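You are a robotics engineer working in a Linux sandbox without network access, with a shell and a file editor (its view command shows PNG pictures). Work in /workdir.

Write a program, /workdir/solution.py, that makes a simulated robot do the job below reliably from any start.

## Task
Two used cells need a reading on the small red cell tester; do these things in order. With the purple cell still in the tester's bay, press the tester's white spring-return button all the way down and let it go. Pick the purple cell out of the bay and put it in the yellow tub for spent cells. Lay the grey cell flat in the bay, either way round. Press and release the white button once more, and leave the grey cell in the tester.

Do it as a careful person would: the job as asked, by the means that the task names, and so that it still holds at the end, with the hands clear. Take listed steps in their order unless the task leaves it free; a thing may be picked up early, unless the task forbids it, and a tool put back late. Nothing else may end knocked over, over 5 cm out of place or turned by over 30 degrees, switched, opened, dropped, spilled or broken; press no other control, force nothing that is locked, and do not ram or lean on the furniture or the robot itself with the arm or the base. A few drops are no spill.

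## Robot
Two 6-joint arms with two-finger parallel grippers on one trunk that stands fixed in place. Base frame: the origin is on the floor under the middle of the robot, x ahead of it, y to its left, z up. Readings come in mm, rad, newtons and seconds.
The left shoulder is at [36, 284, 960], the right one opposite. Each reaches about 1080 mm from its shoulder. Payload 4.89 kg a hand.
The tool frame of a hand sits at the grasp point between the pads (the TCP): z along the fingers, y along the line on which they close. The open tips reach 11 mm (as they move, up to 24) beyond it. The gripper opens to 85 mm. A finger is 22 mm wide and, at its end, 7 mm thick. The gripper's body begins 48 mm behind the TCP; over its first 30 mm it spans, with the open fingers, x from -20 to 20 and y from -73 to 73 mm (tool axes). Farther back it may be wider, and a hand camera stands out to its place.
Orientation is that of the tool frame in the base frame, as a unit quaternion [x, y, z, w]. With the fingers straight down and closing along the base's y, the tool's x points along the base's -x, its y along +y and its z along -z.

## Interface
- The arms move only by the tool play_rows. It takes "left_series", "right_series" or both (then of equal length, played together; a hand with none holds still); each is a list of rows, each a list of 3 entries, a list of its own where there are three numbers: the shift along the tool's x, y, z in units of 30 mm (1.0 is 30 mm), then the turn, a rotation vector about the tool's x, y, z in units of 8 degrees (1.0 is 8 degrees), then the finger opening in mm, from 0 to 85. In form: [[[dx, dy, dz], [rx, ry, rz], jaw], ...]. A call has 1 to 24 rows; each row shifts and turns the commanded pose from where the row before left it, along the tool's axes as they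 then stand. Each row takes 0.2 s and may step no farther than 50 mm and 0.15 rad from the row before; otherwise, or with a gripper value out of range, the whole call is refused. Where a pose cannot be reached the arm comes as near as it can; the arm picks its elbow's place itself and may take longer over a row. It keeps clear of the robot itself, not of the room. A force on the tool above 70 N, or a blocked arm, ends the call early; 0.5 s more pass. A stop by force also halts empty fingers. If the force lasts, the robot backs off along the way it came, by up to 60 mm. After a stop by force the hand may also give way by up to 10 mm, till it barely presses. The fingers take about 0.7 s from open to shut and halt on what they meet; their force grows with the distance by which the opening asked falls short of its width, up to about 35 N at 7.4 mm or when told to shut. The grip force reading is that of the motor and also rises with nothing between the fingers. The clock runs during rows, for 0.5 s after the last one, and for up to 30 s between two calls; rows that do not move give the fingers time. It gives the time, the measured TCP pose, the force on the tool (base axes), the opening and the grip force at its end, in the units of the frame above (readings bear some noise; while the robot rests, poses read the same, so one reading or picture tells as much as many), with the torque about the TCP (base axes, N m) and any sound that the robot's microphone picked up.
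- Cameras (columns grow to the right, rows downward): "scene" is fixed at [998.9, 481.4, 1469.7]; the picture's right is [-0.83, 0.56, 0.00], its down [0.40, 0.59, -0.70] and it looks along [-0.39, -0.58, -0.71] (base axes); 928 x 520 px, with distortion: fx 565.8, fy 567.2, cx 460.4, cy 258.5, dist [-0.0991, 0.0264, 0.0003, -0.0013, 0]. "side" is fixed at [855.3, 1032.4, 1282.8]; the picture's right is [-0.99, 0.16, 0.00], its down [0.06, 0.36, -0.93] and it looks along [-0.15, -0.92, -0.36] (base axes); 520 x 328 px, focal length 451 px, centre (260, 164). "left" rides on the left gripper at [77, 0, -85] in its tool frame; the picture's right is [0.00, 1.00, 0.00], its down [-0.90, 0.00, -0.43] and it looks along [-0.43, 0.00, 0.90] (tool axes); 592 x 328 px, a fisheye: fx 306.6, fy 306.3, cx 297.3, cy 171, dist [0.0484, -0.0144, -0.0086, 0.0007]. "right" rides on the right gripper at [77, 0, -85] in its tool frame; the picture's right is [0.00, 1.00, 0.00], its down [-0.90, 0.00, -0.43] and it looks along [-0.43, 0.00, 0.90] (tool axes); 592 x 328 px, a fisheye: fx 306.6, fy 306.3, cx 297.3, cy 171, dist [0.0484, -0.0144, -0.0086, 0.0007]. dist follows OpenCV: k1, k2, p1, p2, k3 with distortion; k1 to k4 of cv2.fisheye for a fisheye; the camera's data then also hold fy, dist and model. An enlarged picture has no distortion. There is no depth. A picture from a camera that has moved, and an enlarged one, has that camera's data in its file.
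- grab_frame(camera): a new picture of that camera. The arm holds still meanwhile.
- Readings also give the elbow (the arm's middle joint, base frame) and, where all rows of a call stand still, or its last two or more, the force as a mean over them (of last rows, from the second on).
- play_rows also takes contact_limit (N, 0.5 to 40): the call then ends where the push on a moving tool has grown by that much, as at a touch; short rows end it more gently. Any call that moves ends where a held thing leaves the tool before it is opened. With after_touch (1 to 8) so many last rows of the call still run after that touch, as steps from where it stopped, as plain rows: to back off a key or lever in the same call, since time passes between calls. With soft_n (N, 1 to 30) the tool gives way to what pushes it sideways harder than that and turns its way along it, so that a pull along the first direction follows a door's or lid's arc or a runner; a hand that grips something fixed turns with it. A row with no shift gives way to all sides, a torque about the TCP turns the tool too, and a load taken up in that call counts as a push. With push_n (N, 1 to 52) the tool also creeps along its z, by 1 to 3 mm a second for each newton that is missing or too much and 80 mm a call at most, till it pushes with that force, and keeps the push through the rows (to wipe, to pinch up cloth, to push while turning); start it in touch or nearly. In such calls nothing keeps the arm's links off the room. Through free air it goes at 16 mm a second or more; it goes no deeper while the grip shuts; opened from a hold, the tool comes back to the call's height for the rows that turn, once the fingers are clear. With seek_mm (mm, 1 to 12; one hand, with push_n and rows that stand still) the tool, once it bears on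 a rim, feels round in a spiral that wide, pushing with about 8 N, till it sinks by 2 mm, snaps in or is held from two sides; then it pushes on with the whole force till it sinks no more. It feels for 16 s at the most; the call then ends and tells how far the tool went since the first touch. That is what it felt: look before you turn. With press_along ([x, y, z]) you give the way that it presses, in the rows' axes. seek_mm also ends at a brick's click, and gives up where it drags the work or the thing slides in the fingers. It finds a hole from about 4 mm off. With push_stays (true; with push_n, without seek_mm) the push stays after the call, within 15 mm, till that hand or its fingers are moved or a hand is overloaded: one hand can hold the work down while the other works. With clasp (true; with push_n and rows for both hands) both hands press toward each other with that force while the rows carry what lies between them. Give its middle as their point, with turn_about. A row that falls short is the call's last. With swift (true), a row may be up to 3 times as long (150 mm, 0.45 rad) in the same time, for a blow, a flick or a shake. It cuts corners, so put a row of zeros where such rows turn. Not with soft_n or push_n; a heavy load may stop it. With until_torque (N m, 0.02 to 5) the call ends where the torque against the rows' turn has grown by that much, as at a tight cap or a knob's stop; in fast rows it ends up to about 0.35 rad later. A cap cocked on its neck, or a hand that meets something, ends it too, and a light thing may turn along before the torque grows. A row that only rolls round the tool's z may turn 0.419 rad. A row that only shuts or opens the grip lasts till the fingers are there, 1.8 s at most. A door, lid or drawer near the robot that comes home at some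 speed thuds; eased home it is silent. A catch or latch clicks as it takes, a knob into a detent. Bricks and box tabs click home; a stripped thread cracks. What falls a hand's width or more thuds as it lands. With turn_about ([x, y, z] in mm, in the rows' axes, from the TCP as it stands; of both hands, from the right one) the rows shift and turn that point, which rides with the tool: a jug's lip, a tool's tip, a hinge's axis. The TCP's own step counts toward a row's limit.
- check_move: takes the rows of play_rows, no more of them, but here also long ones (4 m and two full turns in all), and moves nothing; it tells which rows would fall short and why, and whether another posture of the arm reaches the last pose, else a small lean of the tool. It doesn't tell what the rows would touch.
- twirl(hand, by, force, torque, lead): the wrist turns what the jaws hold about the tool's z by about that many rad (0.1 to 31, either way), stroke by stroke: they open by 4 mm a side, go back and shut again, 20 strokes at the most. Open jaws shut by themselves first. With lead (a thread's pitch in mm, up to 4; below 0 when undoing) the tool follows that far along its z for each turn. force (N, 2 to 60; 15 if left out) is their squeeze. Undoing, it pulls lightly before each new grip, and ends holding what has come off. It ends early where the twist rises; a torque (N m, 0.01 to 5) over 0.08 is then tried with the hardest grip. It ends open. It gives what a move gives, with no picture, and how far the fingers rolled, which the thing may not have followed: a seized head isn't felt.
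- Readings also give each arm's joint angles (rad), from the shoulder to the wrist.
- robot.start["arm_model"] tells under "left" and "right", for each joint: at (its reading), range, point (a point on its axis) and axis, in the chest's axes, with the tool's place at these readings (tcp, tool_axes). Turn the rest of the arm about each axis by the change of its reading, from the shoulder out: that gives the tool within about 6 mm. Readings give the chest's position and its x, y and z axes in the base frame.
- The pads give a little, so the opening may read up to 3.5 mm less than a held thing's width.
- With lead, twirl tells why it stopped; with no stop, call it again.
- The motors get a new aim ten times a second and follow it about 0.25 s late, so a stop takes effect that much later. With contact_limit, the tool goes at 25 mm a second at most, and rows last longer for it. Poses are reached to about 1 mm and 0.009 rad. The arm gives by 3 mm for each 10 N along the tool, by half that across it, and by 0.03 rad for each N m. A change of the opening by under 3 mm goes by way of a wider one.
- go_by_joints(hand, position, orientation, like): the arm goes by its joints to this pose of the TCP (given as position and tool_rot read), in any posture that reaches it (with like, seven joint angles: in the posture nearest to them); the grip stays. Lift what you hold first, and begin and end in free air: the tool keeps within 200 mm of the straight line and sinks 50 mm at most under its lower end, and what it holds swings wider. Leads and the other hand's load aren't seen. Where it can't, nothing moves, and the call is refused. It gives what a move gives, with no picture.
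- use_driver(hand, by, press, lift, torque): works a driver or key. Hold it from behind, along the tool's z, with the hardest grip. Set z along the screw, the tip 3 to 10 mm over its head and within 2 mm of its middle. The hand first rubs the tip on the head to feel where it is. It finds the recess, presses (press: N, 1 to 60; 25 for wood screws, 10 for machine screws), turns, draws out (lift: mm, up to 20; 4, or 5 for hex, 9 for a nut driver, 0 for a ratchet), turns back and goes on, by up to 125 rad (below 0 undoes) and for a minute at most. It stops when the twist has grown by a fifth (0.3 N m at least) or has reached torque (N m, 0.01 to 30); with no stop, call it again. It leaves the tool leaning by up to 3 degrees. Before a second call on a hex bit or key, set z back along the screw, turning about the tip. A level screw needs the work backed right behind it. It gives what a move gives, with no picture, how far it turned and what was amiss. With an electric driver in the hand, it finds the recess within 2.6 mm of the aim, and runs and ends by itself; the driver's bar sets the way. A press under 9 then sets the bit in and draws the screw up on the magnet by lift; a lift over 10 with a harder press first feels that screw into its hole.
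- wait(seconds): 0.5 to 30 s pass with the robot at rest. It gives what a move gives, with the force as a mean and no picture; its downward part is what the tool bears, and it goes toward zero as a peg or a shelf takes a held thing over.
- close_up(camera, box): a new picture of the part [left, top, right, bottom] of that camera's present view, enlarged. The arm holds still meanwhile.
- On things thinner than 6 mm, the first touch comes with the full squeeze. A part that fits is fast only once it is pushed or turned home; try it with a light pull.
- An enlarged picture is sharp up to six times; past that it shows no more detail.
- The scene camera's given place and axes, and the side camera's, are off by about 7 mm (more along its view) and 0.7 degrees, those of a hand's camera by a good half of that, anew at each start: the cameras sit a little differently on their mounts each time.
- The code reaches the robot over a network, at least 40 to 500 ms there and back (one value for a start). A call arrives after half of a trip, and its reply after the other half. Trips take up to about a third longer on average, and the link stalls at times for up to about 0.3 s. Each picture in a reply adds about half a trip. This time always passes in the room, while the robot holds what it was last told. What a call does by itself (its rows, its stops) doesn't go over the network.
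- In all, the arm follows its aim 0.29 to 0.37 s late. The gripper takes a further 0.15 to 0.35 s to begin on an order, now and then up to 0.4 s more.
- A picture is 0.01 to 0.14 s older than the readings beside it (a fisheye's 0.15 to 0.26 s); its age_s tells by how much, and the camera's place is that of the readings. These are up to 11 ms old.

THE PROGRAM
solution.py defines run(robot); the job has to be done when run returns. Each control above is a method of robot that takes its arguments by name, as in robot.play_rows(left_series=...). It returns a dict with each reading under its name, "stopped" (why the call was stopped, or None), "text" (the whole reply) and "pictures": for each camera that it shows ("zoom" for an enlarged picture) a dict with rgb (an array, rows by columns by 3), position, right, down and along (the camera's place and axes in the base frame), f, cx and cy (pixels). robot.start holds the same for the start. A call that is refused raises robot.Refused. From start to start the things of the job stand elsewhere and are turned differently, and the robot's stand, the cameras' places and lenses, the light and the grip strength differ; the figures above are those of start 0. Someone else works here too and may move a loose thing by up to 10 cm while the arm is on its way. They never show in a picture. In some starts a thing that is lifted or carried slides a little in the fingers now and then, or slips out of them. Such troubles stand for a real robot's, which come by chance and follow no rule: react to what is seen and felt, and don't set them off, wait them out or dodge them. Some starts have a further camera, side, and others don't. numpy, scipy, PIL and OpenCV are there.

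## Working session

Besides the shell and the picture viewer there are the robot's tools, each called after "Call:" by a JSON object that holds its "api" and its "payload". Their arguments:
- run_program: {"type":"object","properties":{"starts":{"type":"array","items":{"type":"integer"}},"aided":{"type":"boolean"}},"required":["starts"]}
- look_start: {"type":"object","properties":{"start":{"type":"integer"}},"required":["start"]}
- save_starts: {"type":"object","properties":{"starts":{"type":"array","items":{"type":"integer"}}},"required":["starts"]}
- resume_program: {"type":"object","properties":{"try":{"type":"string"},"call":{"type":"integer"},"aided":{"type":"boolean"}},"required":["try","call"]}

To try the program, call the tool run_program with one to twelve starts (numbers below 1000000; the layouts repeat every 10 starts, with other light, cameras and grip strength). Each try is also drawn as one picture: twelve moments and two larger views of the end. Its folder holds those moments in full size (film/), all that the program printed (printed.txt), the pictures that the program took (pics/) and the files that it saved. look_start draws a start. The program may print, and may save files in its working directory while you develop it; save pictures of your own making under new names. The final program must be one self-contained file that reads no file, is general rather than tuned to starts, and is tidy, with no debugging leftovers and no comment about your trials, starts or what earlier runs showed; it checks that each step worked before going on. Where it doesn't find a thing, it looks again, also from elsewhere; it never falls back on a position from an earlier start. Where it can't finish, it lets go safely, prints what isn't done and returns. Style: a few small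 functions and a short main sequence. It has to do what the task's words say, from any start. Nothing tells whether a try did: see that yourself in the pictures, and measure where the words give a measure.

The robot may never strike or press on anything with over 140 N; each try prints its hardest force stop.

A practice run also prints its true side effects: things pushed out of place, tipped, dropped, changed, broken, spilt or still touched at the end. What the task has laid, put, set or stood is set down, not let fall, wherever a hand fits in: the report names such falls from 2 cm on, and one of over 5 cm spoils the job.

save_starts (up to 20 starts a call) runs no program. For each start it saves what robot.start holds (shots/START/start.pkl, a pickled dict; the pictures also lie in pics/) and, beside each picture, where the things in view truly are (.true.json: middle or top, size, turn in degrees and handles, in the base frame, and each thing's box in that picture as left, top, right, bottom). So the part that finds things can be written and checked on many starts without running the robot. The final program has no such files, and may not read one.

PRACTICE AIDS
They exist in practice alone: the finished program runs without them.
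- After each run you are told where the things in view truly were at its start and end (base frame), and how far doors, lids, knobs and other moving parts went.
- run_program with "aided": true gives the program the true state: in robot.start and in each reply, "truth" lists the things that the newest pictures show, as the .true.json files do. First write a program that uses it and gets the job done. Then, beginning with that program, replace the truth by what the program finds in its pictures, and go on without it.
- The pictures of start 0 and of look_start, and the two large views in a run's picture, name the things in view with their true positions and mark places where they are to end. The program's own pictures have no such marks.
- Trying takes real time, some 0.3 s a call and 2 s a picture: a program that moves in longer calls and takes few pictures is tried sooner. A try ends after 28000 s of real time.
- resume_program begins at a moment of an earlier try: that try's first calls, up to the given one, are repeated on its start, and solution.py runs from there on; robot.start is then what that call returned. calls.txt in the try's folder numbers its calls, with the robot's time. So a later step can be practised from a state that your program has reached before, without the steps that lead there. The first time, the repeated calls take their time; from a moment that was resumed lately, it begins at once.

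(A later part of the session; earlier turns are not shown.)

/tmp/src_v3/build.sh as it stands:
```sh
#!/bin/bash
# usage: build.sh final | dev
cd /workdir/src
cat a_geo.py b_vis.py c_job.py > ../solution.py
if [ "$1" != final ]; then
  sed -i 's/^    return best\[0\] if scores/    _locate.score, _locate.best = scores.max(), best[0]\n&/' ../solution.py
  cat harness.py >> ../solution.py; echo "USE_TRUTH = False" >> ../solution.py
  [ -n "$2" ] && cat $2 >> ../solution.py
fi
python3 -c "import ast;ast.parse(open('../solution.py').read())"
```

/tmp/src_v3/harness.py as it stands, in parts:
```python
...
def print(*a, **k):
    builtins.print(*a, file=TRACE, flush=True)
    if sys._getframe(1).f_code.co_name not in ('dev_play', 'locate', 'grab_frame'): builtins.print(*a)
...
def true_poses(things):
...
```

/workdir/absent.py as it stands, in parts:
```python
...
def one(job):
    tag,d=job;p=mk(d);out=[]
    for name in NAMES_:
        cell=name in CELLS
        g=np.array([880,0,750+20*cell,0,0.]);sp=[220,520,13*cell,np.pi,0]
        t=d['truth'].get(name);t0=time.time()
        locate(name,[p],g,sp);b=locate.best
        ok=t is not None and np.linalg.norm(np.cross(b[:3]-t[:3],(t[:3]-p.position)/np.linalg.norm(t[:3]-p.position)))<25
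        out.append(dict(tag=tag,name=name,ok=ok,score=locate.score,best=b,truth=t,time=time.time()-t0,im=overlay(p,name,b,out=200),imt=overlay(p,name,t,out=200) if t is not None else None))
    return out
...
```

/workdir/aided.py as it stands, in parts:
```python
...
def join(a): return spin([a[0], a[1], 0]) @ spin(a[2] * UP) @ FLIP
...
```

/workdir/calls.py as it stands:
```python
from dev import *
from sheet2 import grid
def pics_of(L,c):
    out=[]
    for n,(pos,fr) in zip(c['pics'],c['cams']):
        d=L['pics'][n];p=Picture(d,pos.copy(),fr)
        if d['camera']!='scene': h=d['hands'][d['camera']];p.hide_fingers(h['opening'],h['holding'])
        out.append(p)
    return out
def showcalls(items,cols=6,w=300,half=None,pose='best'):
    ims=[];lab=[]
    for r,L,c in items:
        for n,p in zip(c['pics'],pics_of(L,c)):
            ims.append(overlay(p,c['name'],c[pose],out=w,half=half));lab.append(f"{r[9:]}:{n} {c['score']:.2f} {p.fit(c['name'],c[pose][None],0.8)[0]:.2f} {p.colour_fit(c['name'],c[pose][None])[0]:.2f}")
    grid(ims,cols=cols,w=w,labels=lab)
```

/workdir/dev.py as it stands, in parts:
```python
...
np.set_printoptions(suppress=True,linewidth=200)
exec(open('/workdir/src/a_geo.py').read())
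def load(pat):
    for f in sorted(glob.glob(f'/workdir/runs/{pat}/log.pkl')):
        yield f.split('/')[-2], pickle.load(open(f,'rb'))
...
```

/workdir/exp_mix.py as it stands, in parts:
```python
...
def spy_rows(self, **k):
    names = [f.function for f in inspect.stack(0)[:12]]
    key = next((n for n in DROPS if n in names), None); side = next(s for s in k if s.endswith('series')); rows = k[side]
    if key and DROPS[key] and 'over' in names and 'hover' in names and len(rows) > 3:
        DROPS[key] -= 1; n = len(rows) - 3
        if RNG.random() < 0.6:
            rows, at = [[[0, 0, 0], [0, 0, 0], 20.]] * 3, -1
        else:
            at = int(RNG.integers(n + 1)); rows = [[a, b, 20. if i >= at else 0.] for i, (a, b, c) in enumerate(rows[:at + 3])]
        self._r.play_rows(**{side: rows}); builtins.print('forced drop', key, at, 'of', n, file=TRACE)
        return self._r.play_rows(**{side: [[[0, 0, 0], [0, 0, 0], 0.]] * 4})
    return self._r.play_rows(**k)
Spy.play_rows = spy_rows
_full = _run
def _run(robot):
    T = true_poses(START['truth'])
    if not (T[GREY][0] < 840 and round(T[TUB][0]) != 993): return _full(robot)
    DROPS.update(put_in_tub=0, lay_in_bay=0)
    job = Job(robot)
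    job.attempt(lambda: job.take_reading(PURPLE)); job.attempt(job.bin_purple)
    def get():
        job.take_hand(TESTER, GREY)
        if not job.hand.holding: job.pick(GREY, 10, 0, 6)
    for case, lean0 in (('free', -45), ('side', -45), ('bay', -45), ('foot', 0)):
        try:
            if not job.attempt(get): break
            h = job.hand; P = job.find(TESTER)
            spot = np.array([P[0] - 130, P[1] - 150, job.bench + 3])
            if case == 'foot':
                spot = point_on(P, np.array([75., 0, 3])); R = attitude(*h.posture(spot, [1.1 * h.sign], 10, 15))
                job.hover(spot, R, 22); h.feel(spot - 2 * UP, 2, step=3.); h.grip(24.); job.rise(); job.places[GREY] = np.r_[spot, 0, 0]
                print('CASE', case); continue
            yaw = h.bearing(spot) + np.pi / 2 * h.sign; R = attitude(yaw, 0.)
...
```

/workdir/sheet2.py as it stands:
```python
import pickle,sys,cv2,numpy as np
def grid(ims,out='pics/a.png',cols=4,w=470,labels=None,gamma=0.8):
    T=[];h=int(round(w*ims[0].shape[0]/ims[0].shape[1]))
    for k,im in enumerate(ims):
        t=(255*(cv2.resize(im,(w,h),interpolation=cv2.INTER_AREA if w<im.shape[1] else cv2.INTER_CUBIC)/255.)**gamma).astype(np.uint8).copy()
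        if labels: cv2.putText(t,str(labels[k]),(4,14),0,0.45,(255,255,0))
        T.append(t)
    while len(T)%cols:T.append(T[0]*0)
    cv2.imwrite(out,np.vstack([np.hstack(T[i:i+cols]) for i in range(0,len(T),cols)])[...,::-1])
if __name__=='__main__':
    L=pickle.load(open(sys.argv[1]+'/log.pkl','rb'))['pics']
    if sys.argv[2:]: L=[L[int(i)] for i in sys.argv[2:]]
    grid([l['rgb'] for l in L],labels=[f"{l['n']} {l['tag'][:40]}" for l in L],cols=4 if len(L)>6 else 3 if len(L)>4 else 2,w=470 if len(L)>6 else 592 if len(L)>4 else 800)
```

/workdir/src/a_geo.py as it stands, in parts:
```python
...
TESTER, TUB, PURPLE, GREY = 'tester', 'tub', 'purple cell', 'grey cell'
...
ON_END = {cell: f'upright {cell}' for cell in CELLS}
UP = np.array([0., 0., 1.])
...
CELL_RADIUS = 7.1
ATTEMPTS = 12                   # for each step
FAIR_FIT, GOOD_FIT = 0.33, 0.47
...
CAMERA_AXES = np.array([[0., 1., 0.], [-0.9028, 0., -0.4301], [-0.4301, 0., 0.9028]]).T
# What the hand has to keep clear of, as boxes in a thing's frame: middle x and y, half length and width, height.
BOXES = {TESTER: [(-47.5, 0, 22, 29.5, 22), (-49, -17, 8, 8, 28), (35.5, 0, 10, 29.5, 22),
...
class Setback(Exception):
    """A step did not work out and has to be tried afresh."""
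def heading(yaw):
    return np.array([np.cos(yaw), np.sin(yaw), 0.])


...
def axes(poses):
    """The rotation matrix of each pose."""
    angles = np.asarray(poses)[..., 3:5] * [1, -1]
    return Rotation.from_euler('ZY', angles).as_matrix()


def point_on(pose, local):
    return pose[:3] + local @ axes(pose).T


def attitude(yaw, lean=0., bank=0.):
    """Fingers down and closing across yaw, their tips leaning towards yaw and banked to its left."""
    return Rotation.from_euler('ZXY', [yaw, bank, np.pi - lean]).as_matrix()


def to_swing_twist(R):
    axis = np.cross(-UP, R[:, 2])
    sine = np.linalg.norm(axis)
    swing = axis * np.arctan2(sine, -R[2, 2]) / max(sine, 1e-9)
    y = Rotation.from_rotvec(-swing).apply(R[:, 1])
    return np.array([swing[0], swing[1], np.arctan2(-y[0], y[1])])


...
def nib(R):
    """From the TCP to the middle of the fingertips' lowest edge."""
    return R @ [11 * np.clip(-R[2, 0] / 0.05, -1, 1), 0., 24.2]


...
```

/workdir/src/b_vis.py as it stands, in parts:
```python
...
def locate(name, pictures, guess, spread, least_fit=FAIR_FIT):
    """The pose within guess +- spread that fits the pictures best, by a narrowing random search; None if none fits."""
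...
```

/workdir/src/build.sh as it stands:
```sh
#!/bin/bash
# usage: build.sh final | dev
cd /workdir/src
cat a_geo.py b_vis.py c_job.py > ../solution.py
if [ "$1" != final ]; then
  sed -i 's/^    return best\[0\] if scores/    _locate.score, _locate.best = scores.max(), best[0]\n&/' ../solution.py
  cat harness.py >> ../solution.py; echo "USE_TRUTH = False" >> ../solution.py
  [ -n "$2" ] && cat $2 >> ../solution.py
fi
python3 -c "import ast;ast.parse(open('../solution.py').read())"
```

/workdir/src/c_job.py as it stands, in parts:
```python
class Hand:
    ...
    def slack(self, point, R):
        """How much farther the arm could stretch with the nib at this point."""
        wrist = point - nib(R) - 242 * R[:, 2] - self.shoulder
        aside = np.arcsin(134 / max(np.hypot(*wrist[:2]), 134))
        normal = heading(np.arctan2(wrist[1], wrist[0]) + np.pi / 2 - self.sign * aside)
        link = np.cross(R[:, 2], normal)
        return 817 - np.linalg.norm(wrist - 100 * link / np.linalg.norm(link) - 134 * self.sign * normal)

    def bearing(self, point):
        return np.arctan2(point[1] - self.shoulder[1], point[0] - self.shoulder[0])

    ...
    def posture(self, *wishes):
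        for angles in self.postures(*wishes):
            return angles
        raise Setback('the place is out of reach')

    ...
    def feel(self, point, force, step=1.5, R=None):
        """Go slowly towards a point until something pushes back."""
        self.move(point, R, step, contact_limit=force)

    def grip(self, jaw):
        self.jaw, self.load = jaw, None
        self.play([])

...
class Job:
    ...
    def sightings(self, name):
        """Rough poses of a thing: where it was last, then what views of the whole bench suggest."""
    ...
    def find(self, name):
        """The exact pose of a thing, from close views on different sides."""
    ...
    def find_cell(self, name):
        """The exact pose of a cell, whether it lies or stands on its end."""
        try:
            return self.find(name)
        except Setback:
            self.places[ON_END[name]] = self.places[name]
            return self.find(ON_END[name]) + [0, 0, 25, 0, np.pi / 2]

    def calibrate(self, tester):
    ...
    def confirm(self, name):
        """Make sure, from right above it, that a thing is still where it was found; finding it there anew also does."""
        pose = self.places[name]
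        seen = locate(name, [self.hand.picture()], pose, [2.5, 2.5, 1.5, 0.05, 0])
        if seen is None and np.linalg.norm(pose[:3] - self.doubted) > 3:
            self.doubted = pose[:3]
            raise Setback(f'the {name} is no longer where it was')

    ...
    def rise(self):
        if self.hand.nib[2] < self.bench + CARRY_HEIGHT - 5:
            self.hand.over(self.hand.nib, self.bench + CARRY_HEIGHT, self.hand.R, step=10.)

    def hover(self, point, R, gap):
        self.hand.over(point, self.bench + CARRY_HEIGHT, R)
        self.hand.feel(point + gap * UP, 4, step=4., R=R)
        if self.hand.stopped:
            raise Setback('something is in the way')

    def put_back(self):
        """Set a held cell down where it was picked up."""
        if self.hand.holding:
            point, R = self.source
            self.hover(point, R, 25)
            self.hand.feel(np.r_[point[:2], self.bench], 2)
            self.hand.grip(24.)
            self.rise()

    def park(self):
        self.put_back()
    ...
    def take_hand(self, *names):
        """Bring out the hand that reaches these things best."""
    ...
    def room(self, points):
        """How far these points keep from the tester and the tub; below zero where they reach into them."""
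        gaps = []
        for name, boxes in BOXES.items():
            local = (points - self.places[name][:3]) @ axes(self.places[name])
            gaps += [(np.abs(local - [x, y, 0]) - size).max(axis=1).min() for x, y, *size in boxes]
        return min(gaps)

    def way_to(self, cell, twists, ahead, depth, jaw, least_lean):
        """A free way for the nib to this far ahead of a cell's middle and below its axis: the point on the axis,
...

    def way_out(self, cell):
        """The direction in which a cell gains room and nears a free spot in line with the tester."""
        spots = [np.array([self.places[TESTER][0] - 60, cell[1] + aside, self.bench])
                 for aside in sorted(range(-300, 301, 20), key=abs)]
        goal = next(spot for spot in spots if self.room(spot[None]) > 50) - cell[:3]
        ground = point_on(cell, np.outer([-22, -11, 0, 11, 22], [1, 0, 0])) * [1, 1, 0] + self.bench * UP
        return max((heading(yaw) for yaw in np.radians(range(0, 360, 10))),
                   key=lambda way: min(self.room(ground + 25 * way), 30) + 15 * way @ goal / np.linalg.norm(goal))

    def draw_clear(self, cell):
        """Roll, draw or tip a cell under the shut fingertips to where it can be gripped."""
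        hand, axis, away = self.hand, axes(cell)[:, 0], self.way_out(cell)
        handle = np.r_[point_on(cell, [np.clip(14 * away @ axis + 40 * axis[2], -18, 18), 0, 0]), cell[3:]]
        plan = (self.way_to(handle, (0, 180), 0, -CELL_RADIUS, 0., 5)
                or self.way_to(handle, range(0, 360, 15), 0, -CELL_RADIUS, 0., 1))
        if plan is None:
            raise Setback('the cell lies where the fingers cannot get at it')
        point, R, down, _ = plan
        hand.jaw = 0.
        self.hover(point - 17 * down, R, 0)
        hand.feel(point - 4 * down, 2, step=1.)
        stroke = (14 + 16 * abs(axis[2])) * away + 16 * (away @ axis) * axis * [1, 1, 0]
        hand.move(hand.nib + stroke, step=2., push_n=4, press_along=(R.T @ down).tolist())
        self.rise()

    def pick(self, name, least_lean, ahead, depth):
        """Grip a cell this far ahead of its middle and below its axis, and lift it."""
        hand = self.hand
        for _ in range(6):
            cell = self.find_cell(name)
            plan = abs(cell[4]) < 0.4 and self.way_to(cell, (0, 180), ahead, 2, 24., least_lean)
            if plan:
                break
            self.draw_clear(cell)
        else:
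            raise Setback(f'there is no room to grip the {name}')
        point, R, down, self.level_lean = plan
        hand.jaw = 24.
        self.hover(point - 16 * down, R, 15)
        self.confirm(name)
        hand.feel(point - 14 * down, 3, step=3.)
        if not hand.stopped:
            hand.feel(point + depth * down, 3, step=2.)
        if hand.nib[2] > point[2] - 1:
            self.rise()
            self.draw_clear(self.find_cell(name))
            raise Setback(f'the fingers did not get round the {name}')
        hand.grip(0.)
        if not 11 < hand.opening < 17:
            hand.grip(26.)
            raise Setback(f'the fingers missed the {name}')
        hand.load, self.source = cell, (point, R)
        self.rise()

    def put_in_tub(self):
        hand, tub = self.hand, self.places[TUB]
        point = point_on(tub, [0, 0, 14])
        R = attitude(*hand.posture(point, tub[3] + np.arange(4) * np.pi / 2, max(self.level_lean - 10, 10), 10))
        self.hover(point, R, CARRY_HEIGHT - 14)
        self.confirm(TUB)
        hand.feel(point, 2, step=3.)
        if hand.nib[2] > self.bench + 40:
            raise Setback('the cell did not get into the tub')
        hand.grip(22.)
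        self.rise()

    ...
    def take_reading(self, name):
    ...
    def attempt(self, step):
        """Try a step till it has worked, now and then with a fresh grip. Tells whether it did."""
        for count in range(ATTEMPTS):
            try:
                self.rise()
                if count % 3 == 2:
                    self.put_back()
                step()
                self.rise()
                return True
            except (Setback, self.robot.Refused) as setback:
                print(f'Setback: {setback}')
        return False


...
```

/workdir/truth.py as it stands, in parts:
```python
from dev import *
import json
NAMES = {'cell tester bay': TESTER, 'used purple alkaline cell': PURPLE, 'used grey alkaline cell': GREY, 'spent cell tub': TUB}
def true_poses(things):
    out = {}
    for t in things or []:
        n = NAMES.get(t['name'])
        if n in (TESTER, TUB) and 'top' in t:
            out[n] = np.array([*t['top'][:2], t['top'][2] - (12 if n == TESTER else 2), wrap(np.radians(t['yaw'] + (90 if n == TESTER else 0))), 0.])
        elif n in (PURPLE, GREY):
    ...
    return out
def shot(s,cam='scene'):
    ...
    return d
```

```bash
cd /workdir; cat > /tmp/p1.py <<'E'
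import sys; sys.path.insert(0,'/workdir')
from truth import *
exec(open('/workdir/src/c_job.py').read())
class Rb: pass
r=Rb();r.start=pickle.load(open(f'shots/0/start.pkl','rb'));r.start.setdefault('stopped',None)
print(r.start['arm_model']['right']['range'], r.start['arm_model']['right']['at'])
Job.search=lambda *a:None
def job(s):
    r=Rb();r.start=pickle.load(open(f'shots/{s}/start.pkl','rb'));r.start.setdefault('stopped',None)
    j=Job(r);j.places=shot(s)['truth'];return j
for s,c in ((4,(1003,-79,-104)),(4,(1053,-102,-105)),(8,(1068,-17,-7)),(5,(1083,9,165)),(1,(1039,-162,78)),(1,(1013,-18,-75)),(5,(1041,38,10)),(4,(1030,0,90)),(4,(1060,0,90)),(4,(1040,-60,45)),(4,(1040,-60,-45))):
    j=job(s);cell=np.array([c[0],c[1],757.1,np.radians(c[2]),0]);o=[]
    for h in j.hands:
        j.hand=h
        for tw,ah,jaw in (((0,180),0,24.),((0,180),-15,24.),((90,-90),0,62.)):
            p=j.way_to(cell,tw,ah,2,jaw,5)
            o.append('None     ' if p is None else '%2.0f b%2.0f%+4.0f'%(p[3],np.degrees(np.arccos(-p[2][2])),np.degrees(to_swing_twist(p[1])[2])))
        o[-1]+=' sl%4.0f |'%h.slack(cell[:3],attitude(h.bearing(cell),np.radians(45)))
    print(s,c,'\t',' , '.join(o))
j=job(4);h=j.hands[1]
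for lean in (30,45,55,65,75):
    print(lean,[round(h.slack(np.array([x,-17,757.]),attitude(0.2,np.radians(lean)))) for x in (1040,1068,1090)],[round(h.slack(np.array([x,-17,792.]),attitude(0.2,np.radians(lean)))) for x in (1040,1068,1090)])
E
python3 /tmp/p1.py; grep -n "truth: \(purple\|grey\)" -m0 runs/0*/trace.txt; for f in runs/01[3-6]*/trace.txt runs/020*/trace.txt runs/022_start7[06]/trace.txt; do awk -v f=$f '/left the tool/{s=$0; w=1} w&&/truth: /{split(s,a,"[][]"); print substr(f,6,11), a[2], "->", $0; w=0}' $f; done | sed 's/  */ /g'
```

```text
[[-2.96706, 2.96706], [-1.65806, 1.95477], [0.0, 0.0], [0.03491, 2.86234], [-1.15192, 4.76475], [-2.96706, 2.96706], [-3.05433, 3.05433]] [0.01326, 0.13456, 0.0, 1.68616, 1.82055, 1.5708, 0.01344]
4 (1003, -79, -104) 	 None      , None      , None      sl   8 | , 37 b 5 +78 , 37 b 5 +78 , 31 bnan -14 sl  73 |
4 (1053, -102, -105) 	 None      , None      , None      sl -47 | , None      , None      , None      sl  33 |
8 (1068, -17, -7) 	 None      , None      , None      sl -24 | , None      , None      , None      sl -11 |
5 (1083, 9, 165) 	 None      , None      , None      sl -28 | , None      , None      , None      sl -35 |
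1 (1039, -162, 78) 	 None      , None      , None      sl -65 | , 29 b15 +82 , 29 b15 +82 , 31 b 0 -12 sl  63 |
1 (1013, -18, -75) 	 None      , None      , None      sl  26 | , None      , None      , 35 b 0 +15 sl  41 |
5 (1041, 38, 10) 	 41 b15 +16 , 41 b15 +16 , None      sl  22 | , None      , None      , None      sl  -8 |
4 (1030, 0, 90) 	 None      , None      , None      sl  18 | , None      , None      , None      sl  18 |
4 (1060, 0, 90) 	 None      , None      , None      sl -10 | , None      , None      , None      sl -10 |
4 (1040, -60, 45) 	 None      , None      , None      sl -16 | , 41 b 0 +45 , 41 b 0 +45 , None      sl  31 |
4 (1040, -60, -45) 	 None      , None      , None      sl -16 | , None      , None      , 41 b 0 +45 sl  31 |
30 [-25, -51, -72] [-25, -51, -72]
45 [11, -15, -35] [14, -12, -32]
55 [23, -3, -23] [27, 2, -18]
65 [23, -2, -22] [30, 5, -15]
75 [12, -13, -32] [21, -4, -24]
013_start41 931.3 -106. 822.4 -> truth: grey cell [959.0 -215.0 757.0 -23 89] pic 28
013_start42 911.9 -50.5 819.7 -> truth: purple cell [912.0 -52.0 776.0 -91 3] pic 16
013_start44 922.5 220.3 830.5 -> truth: purple cell [942.0 130.0 757.0 -95 41] pic 13
013_start45 963.4 0.7 820.1 -> truth: purple cell [975.0 -1.0 776.0 -90 54] pic 13
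013_start45 1004.6 -309.6 819.7 -> truth: grey cell [1025.0 -315.0 757.0 -22 1] pic 25
013_start48 962.7 0.2 818. -> truth: purple cell [961.0 3.0 776.0 -93 0] pic 13
014_start41 1000.1 -294.8 819.1 -> truth: grey cell [990.0 -293.0 757.0 -22 136] pic 28
014_start42 920.4 -246.9 819.2 -> truth: grey cell [947.0 -289.0 757.0 123 13] pic 22
014_start42 952.4 -298.5 819. -> truth: grey cell [963.0 -314.0 757.0 120 9] pic 25
014_start48 963.2 3. 818.3 -> truth: purple cell [965.0 -1.0 776.0 -89 47] pic 13
016_start44 905. 340.4 821.1 -> truth: purple cell [922.0 305.0 757.0 2 68] pic 18
016_start49 990.5 -326.8 820. -> truth: grey cell [1000.0 -331.0 757.0 -19 18] pic 32
020_start67 787.5 -213.7 823.6 -> truth: grey cell [787.0 -236.0 757.0 -87 121] pic 31
020_start67 878.9 -92.7 824.1 -> truth: grey cell [829.0 -157.0 757.0 -59 158] pic 38
020_start67 945.9 5.8 824. -> truth: grey cell [902.0 -50.0 757.0 -35 153] pic 45
022_start76 848.3 279.4 820.1 -> truth: purple cell [872.0 195.0 757.0 -46 21] pic 15
022_start76 894.1 -9.4 813.9 -> truth: grey cell [897.0 -8.0 757.0 39 135] pic 142/tmp/p1.py:17: RuntimeWarning: invalid value encountered in arccos
  o.append('None     ' if p is None else '%2.0f b%2.0f%+4.0f'%(p[3],np.degrees(np.arccos(-p[2][2])),np.degrees(to_swing_twist(p[1])[2])))
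```

```bash
cd /workdir; for f in runs/01[3-9]*/trace.txt runs/02*/trace.txt; do awk -v f=$f '/locate .*confirm/ && /None truth/ {split(p,a,"[][]"); print substr(f,6,11), $2, "found", a[4], "->", $(NF-5),$(NF-4),$(NF-3),$(NF-2)} /locate (grey|purple|tub|tester).*\[[0-9]+, [0-9]+.*find</{p=$0}' $f; done | sed 's/  */ /g' | awk '{d=sqrt(($4-substr($10,2))^2+($5-$11)^2); if(d>4) print $0, " d=" int(d)}'
```

```text
013_start41 grey found 926.0 -378.0 757.0 -30 0 -> truth [936.0 -321.0 757.0  d=1000
014_start41 grey found 926.0 -378.0 757.0 -30 0 -> truth [991.0 -290.0 757.0  d=1000
016_start41 grey found 925.2 -378.1 758.2 -30 -0 -> [929.0 -303.0 757.0 -27  d=75
016_start41 tester found 928.9 -303.1 758.0 -27 -1 -> [905.0 -51.0 750.0 0  d=253
016_start48 grey found 832.3 -253.3 757.0 138 0 -> [849.0 -181.0 757.0 -116  d=74
019_start60 grey found 832.2 -333.4 757.6 126 -0 -> [925.0 -342.0 757.0 33  d=93
019_start61 grey found 959.5 -196.6 760.3 -9 -1 -> [893.0 -238.0 757.0 -78  d=78
019_start61 tester found 898.4 -58.1 776.6 -72 -0 -> [905.0 -51.0 750.0 0  d=9
019_start61 tester found 904.7 -50.9 772.3 0 0 -> [916.0 -51.0 771.0 0  d=11
019_start64 purple found 925.7 217.8 757.5 155 -1 -> [856.0 195.0 757.0 -136  d=73
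020_start67 grey found 834.0 -154.1 760.7 -74 -0 -> [789.0 -208.0 757.0 -76  d=70
022_start72 grey found 925.4 -264.0 758.5 108 -1 -> [991.0 -306.0 757.0 110  d=77
022_start76 grey found 768.4 -37.0 757.7 21 -0 -> [762.0 -101.0 757.0 60  d=64
```

```bash
cd /workdir; cat > /tmp/p2.py <<'E'
import sys; sys.path.insert(0,'/workdir')
from truth import *
exec(open('/workdir/src/c_job.py').read())
class Rb: pass
Job.search=lambda *a:None
def job(s):
    r=Rb();r.start=pickle.load(open(f'shots/{s}/start.pkl','rb'));r.start.setdefault('stopped',None)
    j=Job(r);j.places=shot(s)['truth'];return j
j=job(5);j.hand=j.hands[1]
for y in (-320,-180):
  for x in (980,1000,1020,1040,1060,1075,1090):
    o=''
    for yaw in range(-90,90,15):
        cell=np.array([x,y,757.1,np.radians(yaw),0])
        p=j.way_to(cell,(0,180),10,2,24.,10)
        if p: o+=' %2.0fb%-2.0f'%(p[3],np.degrees(np.arccos(min(1,-p[2][2]))))
        else: o+='   e  ' if j.way_to(cell,(90,-90),0,2,62.,5) else '   E  ' if j.way_to(cell,(75,105,-75,-105),0,2,66.,5) else '   s  ' if j.way_to(cell,(15,-15,165,195),0,2,30.,5) else '   .  '
    print(x,y,o)
E
python3 /tmp/p2.py
```

```text
980 -320  10b5  10b5  12b0  10b0  10b0  10b0  10b0  10b0  10b0  10b0  10b0  14b0 
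1000 -320  10b10 10b10 24b0  16b0  14b0  12b0  12b0  12b0  12b0  14b0  16b0  12b5 
1020 -320  10b15 10b15 10b10 24b0  18b0  16b0  16b0  16b0  16b0  20b0  24b0  12b10
1040 -320    e     e   12b15 34b0  26b0  22b0  20b0  20b0  22b0  26b0  34b0  12b15
1060 -320    e     e   28b15 38b5  32b0  28b0  26b0  26b0  28b0  32b0  38b5  30b15
1075 -320    e     e     e   40b10 40b0  32b0  30b0  30b0  32b0  38b0  38b10   e  
1090 -320    e     e     e     e   42b5  38b0  34b0  34b0  38b0  42b5  42b15   e  
980 -180  22b5  10b10 22b5  22b0  16b0  14b0  12b0  12b0  12b0  14b0  16b0  22b0 
1000 -180  20b10 10b15 20b10 34b0  22b0  18b0  18b0  16b0  18b0  18b0  22b0  34b0 
1020 -180  18b15   e   18b15 36b5  30b0  24b0  22b0  22b0  22b0  24b0  30b0  36b5 
1040 -180    e     e     e   26b15 40b0  30b0  28b0  26b0  28b0  30b0  40b0  24b15
1060 -180    e     e     e     e   38b10 38b0  34b0  32b0  34b0  38b0  44b5    e  
1075 -180    e     e     e     e   42b15 42b5  38b0  36b0  38b0  42b5  40b15   e  
1090 -180    e     e     e     E     .   42b15 44b5  44b0  44b5  42b15   .     E  
```

```bash
cd /workdir; python3 - <<'E'
def sub(f,a,b):
    s=open(f).read(); assert s.count(a)==1,(a,s.count(a)); open(f,'w').write(s.replace(a,b))
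J='src/c_job.py'
sub('src/a_geo.py',"ATTEMPTS = 12","ATTEMPTS = 18")
s=open(J).read()
a=s.index("    def way_out(");b=s.index("    def draw_clear(")
s=s[:a]+'''    def free_spot(self, cell):
        """A spot beside the tester, on this cell's side if possible, with room for the fingers."""
        tester, grey = self.places[TESTER], next(self.sightings(GREY))
        spots = [tester[:3] + [-60, aside, 0] for aside in range(-400, 401, 20)]
        free = [spot for spot in spots if min(self.room(spot[None]), np.linalg.norm(spot - grey[:3]) - 25) > 60]
        return min(free, key=lambda spot: 2 * abs(spot[1] - tester[1]) + abs(spot[1] - cell[1]))

    def way_out(self, cell):
        """The direction in which a cell gains room and nears a free spot."""
        goal = self.free_spot(cell) - cell[:3]
        ground = point_on(cell, np.outer([-22, -11, 0, 11, 22], [1, 0, 0])) * [1, 1, 0] + self.bench * UP
        return max((heading(yaw) for yaw in np.radians(range(0, 360, 10))),
                   key=lambda way: min(self.room(ground + 25 * way), 30) + 15 * way @ goal / np.linalg.norm(goal))

'''+s[b:]
a=s.index("    def pick(");b=s.index("    def put_in_tub(")
s=s[:a]+'''    def lift(self, name, cell, width, twists, least_lean, ahead, depth):
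        """Grip a cell across this width, this far ahead of its middle and below its axis, and lift it.
        False if the fingers cannot get round it."""
        hand = self.hand
        plan = abs(cell[4]) < 0.4 and self.way_to(cell, twists, ahead, 2, width + 10, least_lean)
        if not plan:
            return False
        point, R, down, self.level_lean = plan
        hand.jaw = width + 10
        self.hover(point - 16 * down, R, 15)
        self.confirm(name)
        hand.feel(point - 14 * down, 3, step=3.)
        if not hand.stopped:
            hand.feel(point + depth * down, 3, step=2.)
        if hand.nib[2] < point[2] - 1:
            hand.grip(0.)
            if abs(hand.opening - width) > 3:
                hand.grip(width + 12)
                raise Setback(f'the fingers missed the {name}')
            hand.load, self.source = cell, (point, R)
        self.rise()
        return hand.holding

    def pick(self, name, **grip):
        """Lift a cell by its sides. One that lies badly for that is first moved by its ends, or else drawn clear."""
        cell = self.find_cell(name)
        if self.lift(name, cell, 14., (0, 180), **grip):
            return
        self.take_hand(name)
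        if self.lift(name, cell, 50., (-90, 90, -80, 80, -100, 100), least_lean=25, ahead=0, depth=6):
            spot = self.free_spot(cell)
            self.source = spot + 5 * UP, attitude(*self.hand.posture(spot, [self.hand.bearing(spot)], 25))
            self.put_back()
        else:
            self.draw_clear(cell)
        raise Setback(f'the {name} had to be moved before it could be gripped')

'''+s[b:]
open(J,'w').write(s)
sub(J,"""            self.hand.grip(24.)
            self.rise()

    def park""","""            self.hand.grip(self.hand.opening + 10)
            self.rise()

    def park""")
sub(J,"if count % 3 == 2:","if count % 3 == 2 or self.hand.opening > 20:")
sub(J,'''            self.places[ON_END[name]] = self.places[name]
            return self.find(ON_END[name]) + [0, 0, 25, 0, np.pi / 2]''','''            self.places[ON_END[name]] = self.places[name]
            self.places[name] = self.find(ON_END[name]) + [0, 0, 25, 0, np.pi / 2]
            return self.places[name]''')
E
sed -i 's/sp=\[220,520,13\*cell,np.pi,0\]/sp=[*WHOLE_BENCH[1],13*cell,np.pi,0.6*cell]/' absent.py; OMP_NUM_THREADS=1 python3 absent.py scene grey purple tub tester
```

```text
tester t 4.1
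   True [0.66 0.69 0.69 0.69 0.69 0.7  0.7  0.7  0.7  0.71 0.71 0.72 0.72 0.73 0.73 0.73 0.73 0.74 0.74 0.74 0.74 0.74 0.75 0.75 0.75 0.75 0.75 0.76 0.76 0.76 0.76 0.77 0.77 0.77 0.77 0.78 0.78 0.78 0.79
 0.8 ]
   False []
tub t 2.4
   True [0.86 0.87 0.88 0.88 0.89 0.9  0.9  0.91 0.91 0.92 0.93 0.93 0.93 0.93 0.94 0.94 0.94 0.94 0.94 0.94 0.94 0.94 0.94 0.95 0.95 0.95 0.95 0.95 0.95 0.96 0.96 0.96 0.96 0.96 0.96 0.96 0.96 0.96 0.96
 0.97]
   False []
purple cell t 4.0
   True [0.73 0.79 0.79 0.81 0.83 0.83 0.84 0.84 0.85 0.85 0.85 0.85 0.86 0.86 0.86 0.86 0.87 0.87 0.87 0.87 0.87 0.88 0.88 0.88 0.88 0.89 0.89 0.89 0.89 0.89 0.9  0.9  0.9  0.9  0.9  0.91 0.91 0.91 0.91
 0.92]
   False []
grey cell t 5.7
   True [0.67 0.72 0.75 0.76 0.76 0.76 0.76 0.77 0.77 0.77 0.78 0.78 0.78 0.78 0.78 0.79 0.79 0.79 0.79 0.79 0.79 0.79 0.8  0.8  0.8  0.8  0.8  0.8  0.81 0.81 0.81 0.81 0.82 0.82 0.82 0.83 0.83 0.83 0.85]
   False [0.83]
```

```bash
cd /workdir; python3 - <<'E'
import pickle,numpy as np
from sheet2 import grid
R=pickle.load(open('absent.pkl','rb'))
Q=[r for r in R if not r['ok']]
for r in Q: print(r['tag'],r['best'],r['truth'])
grid([Q[0]['im'],Q[0]['imt']],cols=2,w=300)
E
cat > /tmp/v6.py <<'E'
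import sys; sys.path.insert(0,'/workdir')
from calls import *
# would a spent cell in the tub pass as the grey one in close views?
for r,L in load('022_start7[1259]'):
    out=[]
    for c in L['calls']:
        if c['name']==TUB and len(c['pics'])==3 and len(out)<2:
            P=pics_of(L,c);g=np.r_[c['truth'][:2],770,0,0];s=[]
            for p in P: locate(GREY,[p],g,[40,40,13,np.pi,.6]);s.append(round(locate.score,2))
            locate(GREY,P,g,[30,30,25,np.pi,.6]);out.append((s,round(locate.score,2)))
    print(r,out)
E
OMP_NUM_THREADS=1 python3 /tmp/v6.py | sed 's/np.float64//g'
```

```text
15 [ 1.02223455e+03 -2.94148177e+02  7.57000000e+02  1.20308160e-01
  6.00000000e-01] [ 9.96000000e+02 -3.06000000e+02  7.57000000e+02 -5.06145483e-01
  0.00000000e+00]
022_start71 [([(0.37), (0.15), (0.23)], (0.12)), ([(0.33), (0.14), (0.23)], (0.13))]
022_start72 [([(0.07), (0.04), (0.04)], (0.04)), ([(0.15), (0.02), (0.04)], (0.06))]
022_start75 [([(0.04), (0.06), (0.11)], (0.04)), ([(0.04), (0.05), (0.13)], (0.05))]
022_start79 [([(0.37), (0.06), (0.22)], (0.19)), ([(0.46), (0.11), (0.18)], (0.2))]
```

View /workdir/pics/a.png

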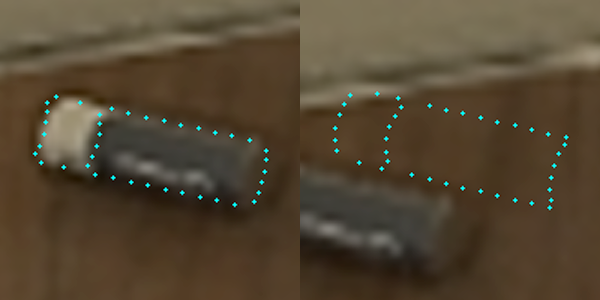

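```bash
cd /workdir; OMP_NUM_THREADS=1 python3 redo.py '022*' grey purple | grep -v absent; python3 - <<'E'
import pickle,numpy as np
np.set_printoptions(suppress=True,linewidth=200)
R=pickle.load(open('redo.pkl','rb'))
for r in R:
    if r['kind'] in('find3','find2') and r['score']>.47 and (np.abs(r['err'])>[2,2,2.5,3,4]).any(): print(r['run'],r['name'],r['pics'],r['err'].round(1),round(r['score'],2))
E
```

```text
grey c __init__1       n= 12 0.76 0.80 mean [ 8.5  3.4 20.2  0.   2.1] max [23.2 41.5 26.   7.2  9.4]
grey c confirm1        n= 46 0.31 0.72 mean [ 0.4 -0.1 -0.   0.1 -0.4] max [2.  1.  1.9 1.1 1.8]
grey c find2           n=  7 0.28 0.43 mean [ 0.2 -0.  -1.1 12.7 10.9] max [ 1.7  3.4  5.4 81.3 62.1]
grey c find3           n= 90 0.29 0.68 mean [ 1.3  1.7  1.2 -8.4 -2.2] max [ 20.7  20.   14.9 100.6  41.4]
grey c look_round1     n=457 0.09 0.58 mean [  6.7   4.1   6.8 -17.8  -1.7] max [189.4 204.7  26.2 178.2  34.4]
grey c offset_in_bay3  n= 13 0.76 0.79 mean [-0.4  0.   0.8  0.4 -0.5] max [0.9 0.9 1.2 2.4 2.1]
grey c sightings1      n=108 0.16 0.46 mean [17.1 12.8  7.5 -1.7  1.8] max [504.6 586.7  26.2 177.9  34.4]
purple __init__1       n= 12 0.81 0.90 mean [ 2.5  0.8 -2.   3.8  7.1] max [12.2 20.9 18.8 18.  28.6]
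purple confirm1        n= 27 0.45 0.73 mean [ 0.6 -0.1 -0.1  0.2 -0.6] max [2.4 0.9 1.7 1.5 1.8]
purple find3           n= 67 0.59 0.81 mean [-0.5 -0.1  0.6  0.1  2.5] max [ 1.2  1.   2.8  1.8 28.8]
purple look_round1     n=204 0.04 0.82 mean [-0.5 -0.9  2.4 -2.8  5.6] max [148.2  23.6  25.9 171.5  34.4]
purple offset_in_bay3  n= 12 0.75 0.83 mean [-0.5 -0.4  0.8  0.1 -0.9] max [1.1 1.4 3.5 0.8 1.5]
purple sightings1      n=  1 0.92 0.92 mean [ 1.3 16.   0.2  3.7 14.1] max [ 1.3 16.   0.2  3.7 14.1]
022_start71 purple cell [18, 19, 20] [-0.9 -0.6  2.8  1.8 -3.9] 0.64
022_start71 purple cell [28, 29, 30] [-0.6 -0.9  2.1  1.8 -5. ] 0.67
022_start71 purple cell [38, 39, 40] [-1.  -1.   1.8  1.7 -5.7] 0.7
022_start71 grey cell [172, 173] [-0.2 -2.1 -0.4  5.7  5.1] 0.47
022_start72 purple cell [25, 26, 27] [-0.5  0.3  0.5 -0.8 27.9] 0.75
022_start72 purple cell [28, 29, 30] [-0.8 -0.2  0.9 -0.2 28. ] 0.8
022_start72 purple cell [31, 32, 33] [-0.2 -0.3  0.2 -0.2 25.8] 0.81
022_start72 purple cell [34, 35, 36] [-0.5  0.2  0.8 -1.  25.5] 0.81
022_start72 purple cell [37, 38, 39] [-0.   0.9  0.6  0.2 24.2] 0.81
022_start72 purple cell [40, 41, 42] [ 0.2 -0.2  0.6 -0.8 24.5] 0.82
022_start72 purple cell [46, 47, 48] [ 0.2 -0.3  0.   0.1 23.3] 0.84
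022_start72 grey cell [88, 89, 90] [-2.   0.4  2.3  0.7 -0.9] 0.71
022_start75 purple cell [18, 19, 20] [-0.8  0.6  1.1 -0.7 28.8] 0.76
022_start79 grey cell [35, 36, 37] [-2.2 -0.3  2.8 -0.1 -1.8] 0.67
```

```bash
cd /workdir; python3 - <<'E'
def sub(f,a,b):
    s=open(f).read(); assert s.count(a)==1,(a,s.count(a)); open(f,'w').write(s.replace(a,b))
J='src/c_job.py'
sub('src/a_geo.py',"# What the hand has","""# Ways to grip a cell: its width between the pads, the hand's twists against its axis and the steepest pitch allowed.
BY_SIDES = 14., (0, 180), 1.
BY_ENDS = 50., (-90, 90, -80, 80, -100, 100), 0.3
# What the hand has""")
sub(J,"""    def lift(self, name, cell, width, twists, least_lean, ahead, depth):
        \"\"\"Grip a cell across this width, this far ahead of its middle and below its axis, and lift it.
        False if the fingers cannot get round it.\"\"\"
        hand = self.hand
        plan = abs(cell[4]) < 0.4 and self""","""    def lift(self, name, grip, least_lean, ahead, depth):
        \"\"\"Grip a cell this far ahead of its middle and below its axis, and lift it. False if there is no way to.\"\"\"
        hand, cell, (width, twists, steepest) = self.hand, self.places[name].copy(), grip
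        plan = abs(cell[4]) < steepest and self""")
s=open(J).read()
a=s.index("    def pick(");b=s.index("    def put_in_tub(")
s=s[:a]+'''    def pick(self, name, **hold):
        """Lift a cell by its sides. One that lies badly for that is first carried to a free spot, or else drawn clear."""
        cell = self.find_cell(name)
        spot = self.free_spot(cell)
        if not self.lift(name, BY_SIDES, **hold):
            self.take_hand(name)
            self.lift(name, BY_ENDS, least_lean=25, ahead=0, depth=6)
        elif abs(cell[4]) < 0.4:
            return
        if self.hand.holding:
            self.source = spot + 15 * UP, attitude(*self.hand.posture(spot, [self.hand.bearing(spot)], 25))
            self.put_back()
        else:
            self.draw_clear(cell, self.way_out(cell, spot))
        raise Setback(f'the {name} had to be moved before it could be gripped')

'''+s[b:]
open(J,'w').write(s)
sub(J,"hand.load, self.source = cell, (point, R)","hand.load, self.source = self.places[name], (point, R)")
sub(J,"self.places[name].copy(), grip","self.places[name], grip")
sub(J,"hand.load, self.source = self.places[name], (point, R)","hand.load, self.source = cell, (point, R)")
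sub(J,'''    def way_out(self, cell):
        """The direction in which a cell gains room and nears a free spot."""
        goal = self.free_spot(cell) - cell[:3]
''','''    def way_out(self, cell, spot):
        """The direction in which a cell gains room and nears this spot."""
        goal = spot - cell[:3]
''')
sub(J,"def draw_clear(self, cell):","def draw_clear(self, cell, away):")
sub(J,"hand, axis, away = self.hand, axes(cell)[:, 0], self.way_out(cell)","hand, axis = self.hand, axes(cell)[:, 0]")
E
sed -n '/def way_to/,/def put_in_tub/p' src/c_job.py
```

```text
    def way_to(self, cell, twists, ahead, depth, jaw, least_lean):
        """A free way for the nib to this far ahead of a cell's middle and below its axis: the point on the axis,
        the hand's attitude, the direction of approach and the lean at which the cell would be level."""
        hull = hand_points(jaw)
        for yaw, lean, bank in self.hand.postures(cell[:3], cell[3] + np.radians(twists), least_lean, 35):
            R, down, way = attitude(yaw, lean, bank), attitude(yaw, 0., bank)[:, 2], np.cos(yaw - cell[3])
            point = point_on(cell, [way * ahead, 0, 0])
            points = point + depth * down - nib(R) + hull @ R.T
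            if self.room(points) > 0 and points[:, 2].min() > self.bench:
                return point, R, down, np.degrees(lean - way * cell[4])
        return None

    def free_spot(self, cell):
        """A spot beside the tester, on this cell's side if possible, with room for the fingers."""
        tester, grey = self.places[TESTER], next(self.sightings(GREY))
        spots = [tester[:3] + [-60, aside, 0] for aside in range(-400, 401, 20)]
        free = [spot for spot in spots if min(self.room(spot[None]), np.linalg.norm(spot - grey[:3]) - 25) > 60]
        return min(free, key=lambda spot: 2 * abs(spot[1] - tester[1]) + abs(spot[1] - cell[1]))

    def way_out(self, cell, spot):
        """The direction in which a cell gains room and nears this spot."""
        goal = spot - cell[:3]
        ground = point_on(cell, np.outer([-22, -11, 0, 11, 22], [1, 0, 0])) * [1, 1, 0] + self.bench * UP
        return max((heading(yaw) for yaw in np.radians(range(0, 360, 10))),
                   key=lambda way: min(self.room(ground + 25 * way), 30) + 15 * way @ goal / np.linalg.norm(goal))

    def draw_clear(self, cell, away):
        """Roll, draw or tip a cell under the shut fingertips to where it can be gripped."""
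        hand, axis = self.hand, axes(cell)[:, 0]
        handle = np.r_[point_on(cell, [np.clip(14 * away @ axis + 40 * axis[2], -18, 18), 0, 0]), cell[3:]]
        plan = (self.way_to(handle, (0, 180), 0, -CELL_RADIUS, 0., 5)
                or self.way_to(handle, range(0, 360, 15), 0, -CELL_RADIUS, 0., 1))
        if plan is None:
            raise Setback('the cell lies where the fingers cannot get at it')
        point, R, down, _ = plan
        hand.jaw = 0.
        self.hover(point - 17 * down, R, 0)
        hand.feel(point - 4 * down, 2, step=1.)
        stroke = (14 + 16 * abs(axis[2])) * away + 16 * (away @ axis) * axis * [1, 1, 0]
        hand.move(hand.nib + stroke, step=2., push_n=4, press_along=(R.T @ down).tolist())
        self.rise()

    def lift(self, name, grip, least_lean, ahead, depth):
        """Grip a cell this far ahead of its middle and below its axis, and lift it. False if there is no way to."""
        hand, cell, (width, twists, steepest) = self.hand, self.places[name], grip
        plan = abs(cell[4]) < steepest and self.way_to(cell, twists, ahead, 2, width + 10, least_lean)
        if not plan:
            return False
        point, R, down, self.level_lean = plan
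        hand.jaw = width + 10
        self.hover(point - 16 * down, R, 15)
        self.confirm(name)
        hand.feel(point - 14 * down, 3, step=3.)
        if not hand.stopped:
            hand.feel(point + depth * down, 3, step=2.)
        if hand.nib[2] < point[2] - 1:
            hand.grip(0.)
            if abs(hand.opening - width) > 3:
                hand.grip(width + 12)
                raise Setback(f'the fingers missed the {name}')
            hand.load, self.source = cell, (point, R)
        self.rise()
        return hand.holding

    def pick(self, name, **hold):
        """Lift a cell by its sides. One that lies badly for that is first carried to a free spot, or else drawn clear."""
        cell = self.find_cell(name)
        spot = self.free_spot(cell)
        if not self.lift(name, BY_SIDES, **hold):
            self.take_hand(name)
            self.lift(name, BY_ENDS, least_lean=25, ahead=0, depth=6)
        elif abs(cell[4]) < 0.4:
            return
        if self.hand.holding:
            self.source = spot + 15 * UP, attitude(*self.hand.posture(spot, [self.hand.bearing(spot)], 25))
            self.put_back()
        else:
            self.draw_clear(cell, self.way_out(cell, spot))
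        raise Setback(f'the {name} had to be moved before it could be gripped')

    def put_in_tub(self):
```

```bash
cd /workdir; python3 - <<'E'
def sub(f,a,b):
    s=open(f).read(); assert s.count(a)==1,(a,s.count(a)); open(f,'w').write(s.replace(a,b))
J='src/c_job.py'
sub(J,"""        spot = self.free_spot(cell)
        if not self.lift(""","""        if not self.lift(""")
sub(J,"""            return
        if self.hand.holding:
            self.source""","""            return
        spot = self.free_spot(cell)
        if self.hand.holding:
            self.source""")
s=open('exp_mix.py').read()
s=s[:s.index('_full = _run')].replace('RNG.random() < 0.6','RNG.random() < 0.3')+'''_full = _run
def _run(robot):
    T = true_poses(START['truth']); lay = {904: 4, 797: 5, 805: 3}.get(round(T[TUB][0]))
    if lay is None: return _full(robot)
    DROPS.update(put_in_tub=0, lay_in_bay=0)
    job = Job(robot)
    job.attempt(lambda: job.take_reading(PURPLE))
    def far(name, x, y, yaw):
        job.find(TUB); job.take_hand(TESTER)
        if job.hand.side == 'left': job.park(); job.hand = job.hands[1]
        c = job.find_cell(name)
        if not job.lift(name, BY_ENDS, 25, 0, 6):
            job.lift(name, BY_SIDES, 25, 0, 6); spot = job.free_spot(np.array([0, -200.]))
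            job.source = spot + 15 * UP, attitude(1.4, np.radians(25)); job.put_back(); raise Setback('setup again')
        p = np.array([x, y, job.bench + 7]); job.source = p, attitude(*job.hand.posture(p, [np.radians(yaw)], 25)); job.put_back(); print('CASE', name, x, y, yaw)
    P, G = {4: ((1035, -80, 0), (1060, -230, 0)), 5: ((1025, 0, 10), (1080, -330, -10)), 3: ((1045, -100, -10), (1035, -5, 10))}[lay]
    job.attempt(lambda: far(PURPLE, *P)); job.attempt(job.bin_purple)
    job.attempt(lambda: far(GREY, *G)); job.attempt(job.load_grey); job.attempt(job.park)
'''
open('exp_far.py','w').write(s)
E
src/build.sh dev ../exp_far.py
```

```text
(no output)
```

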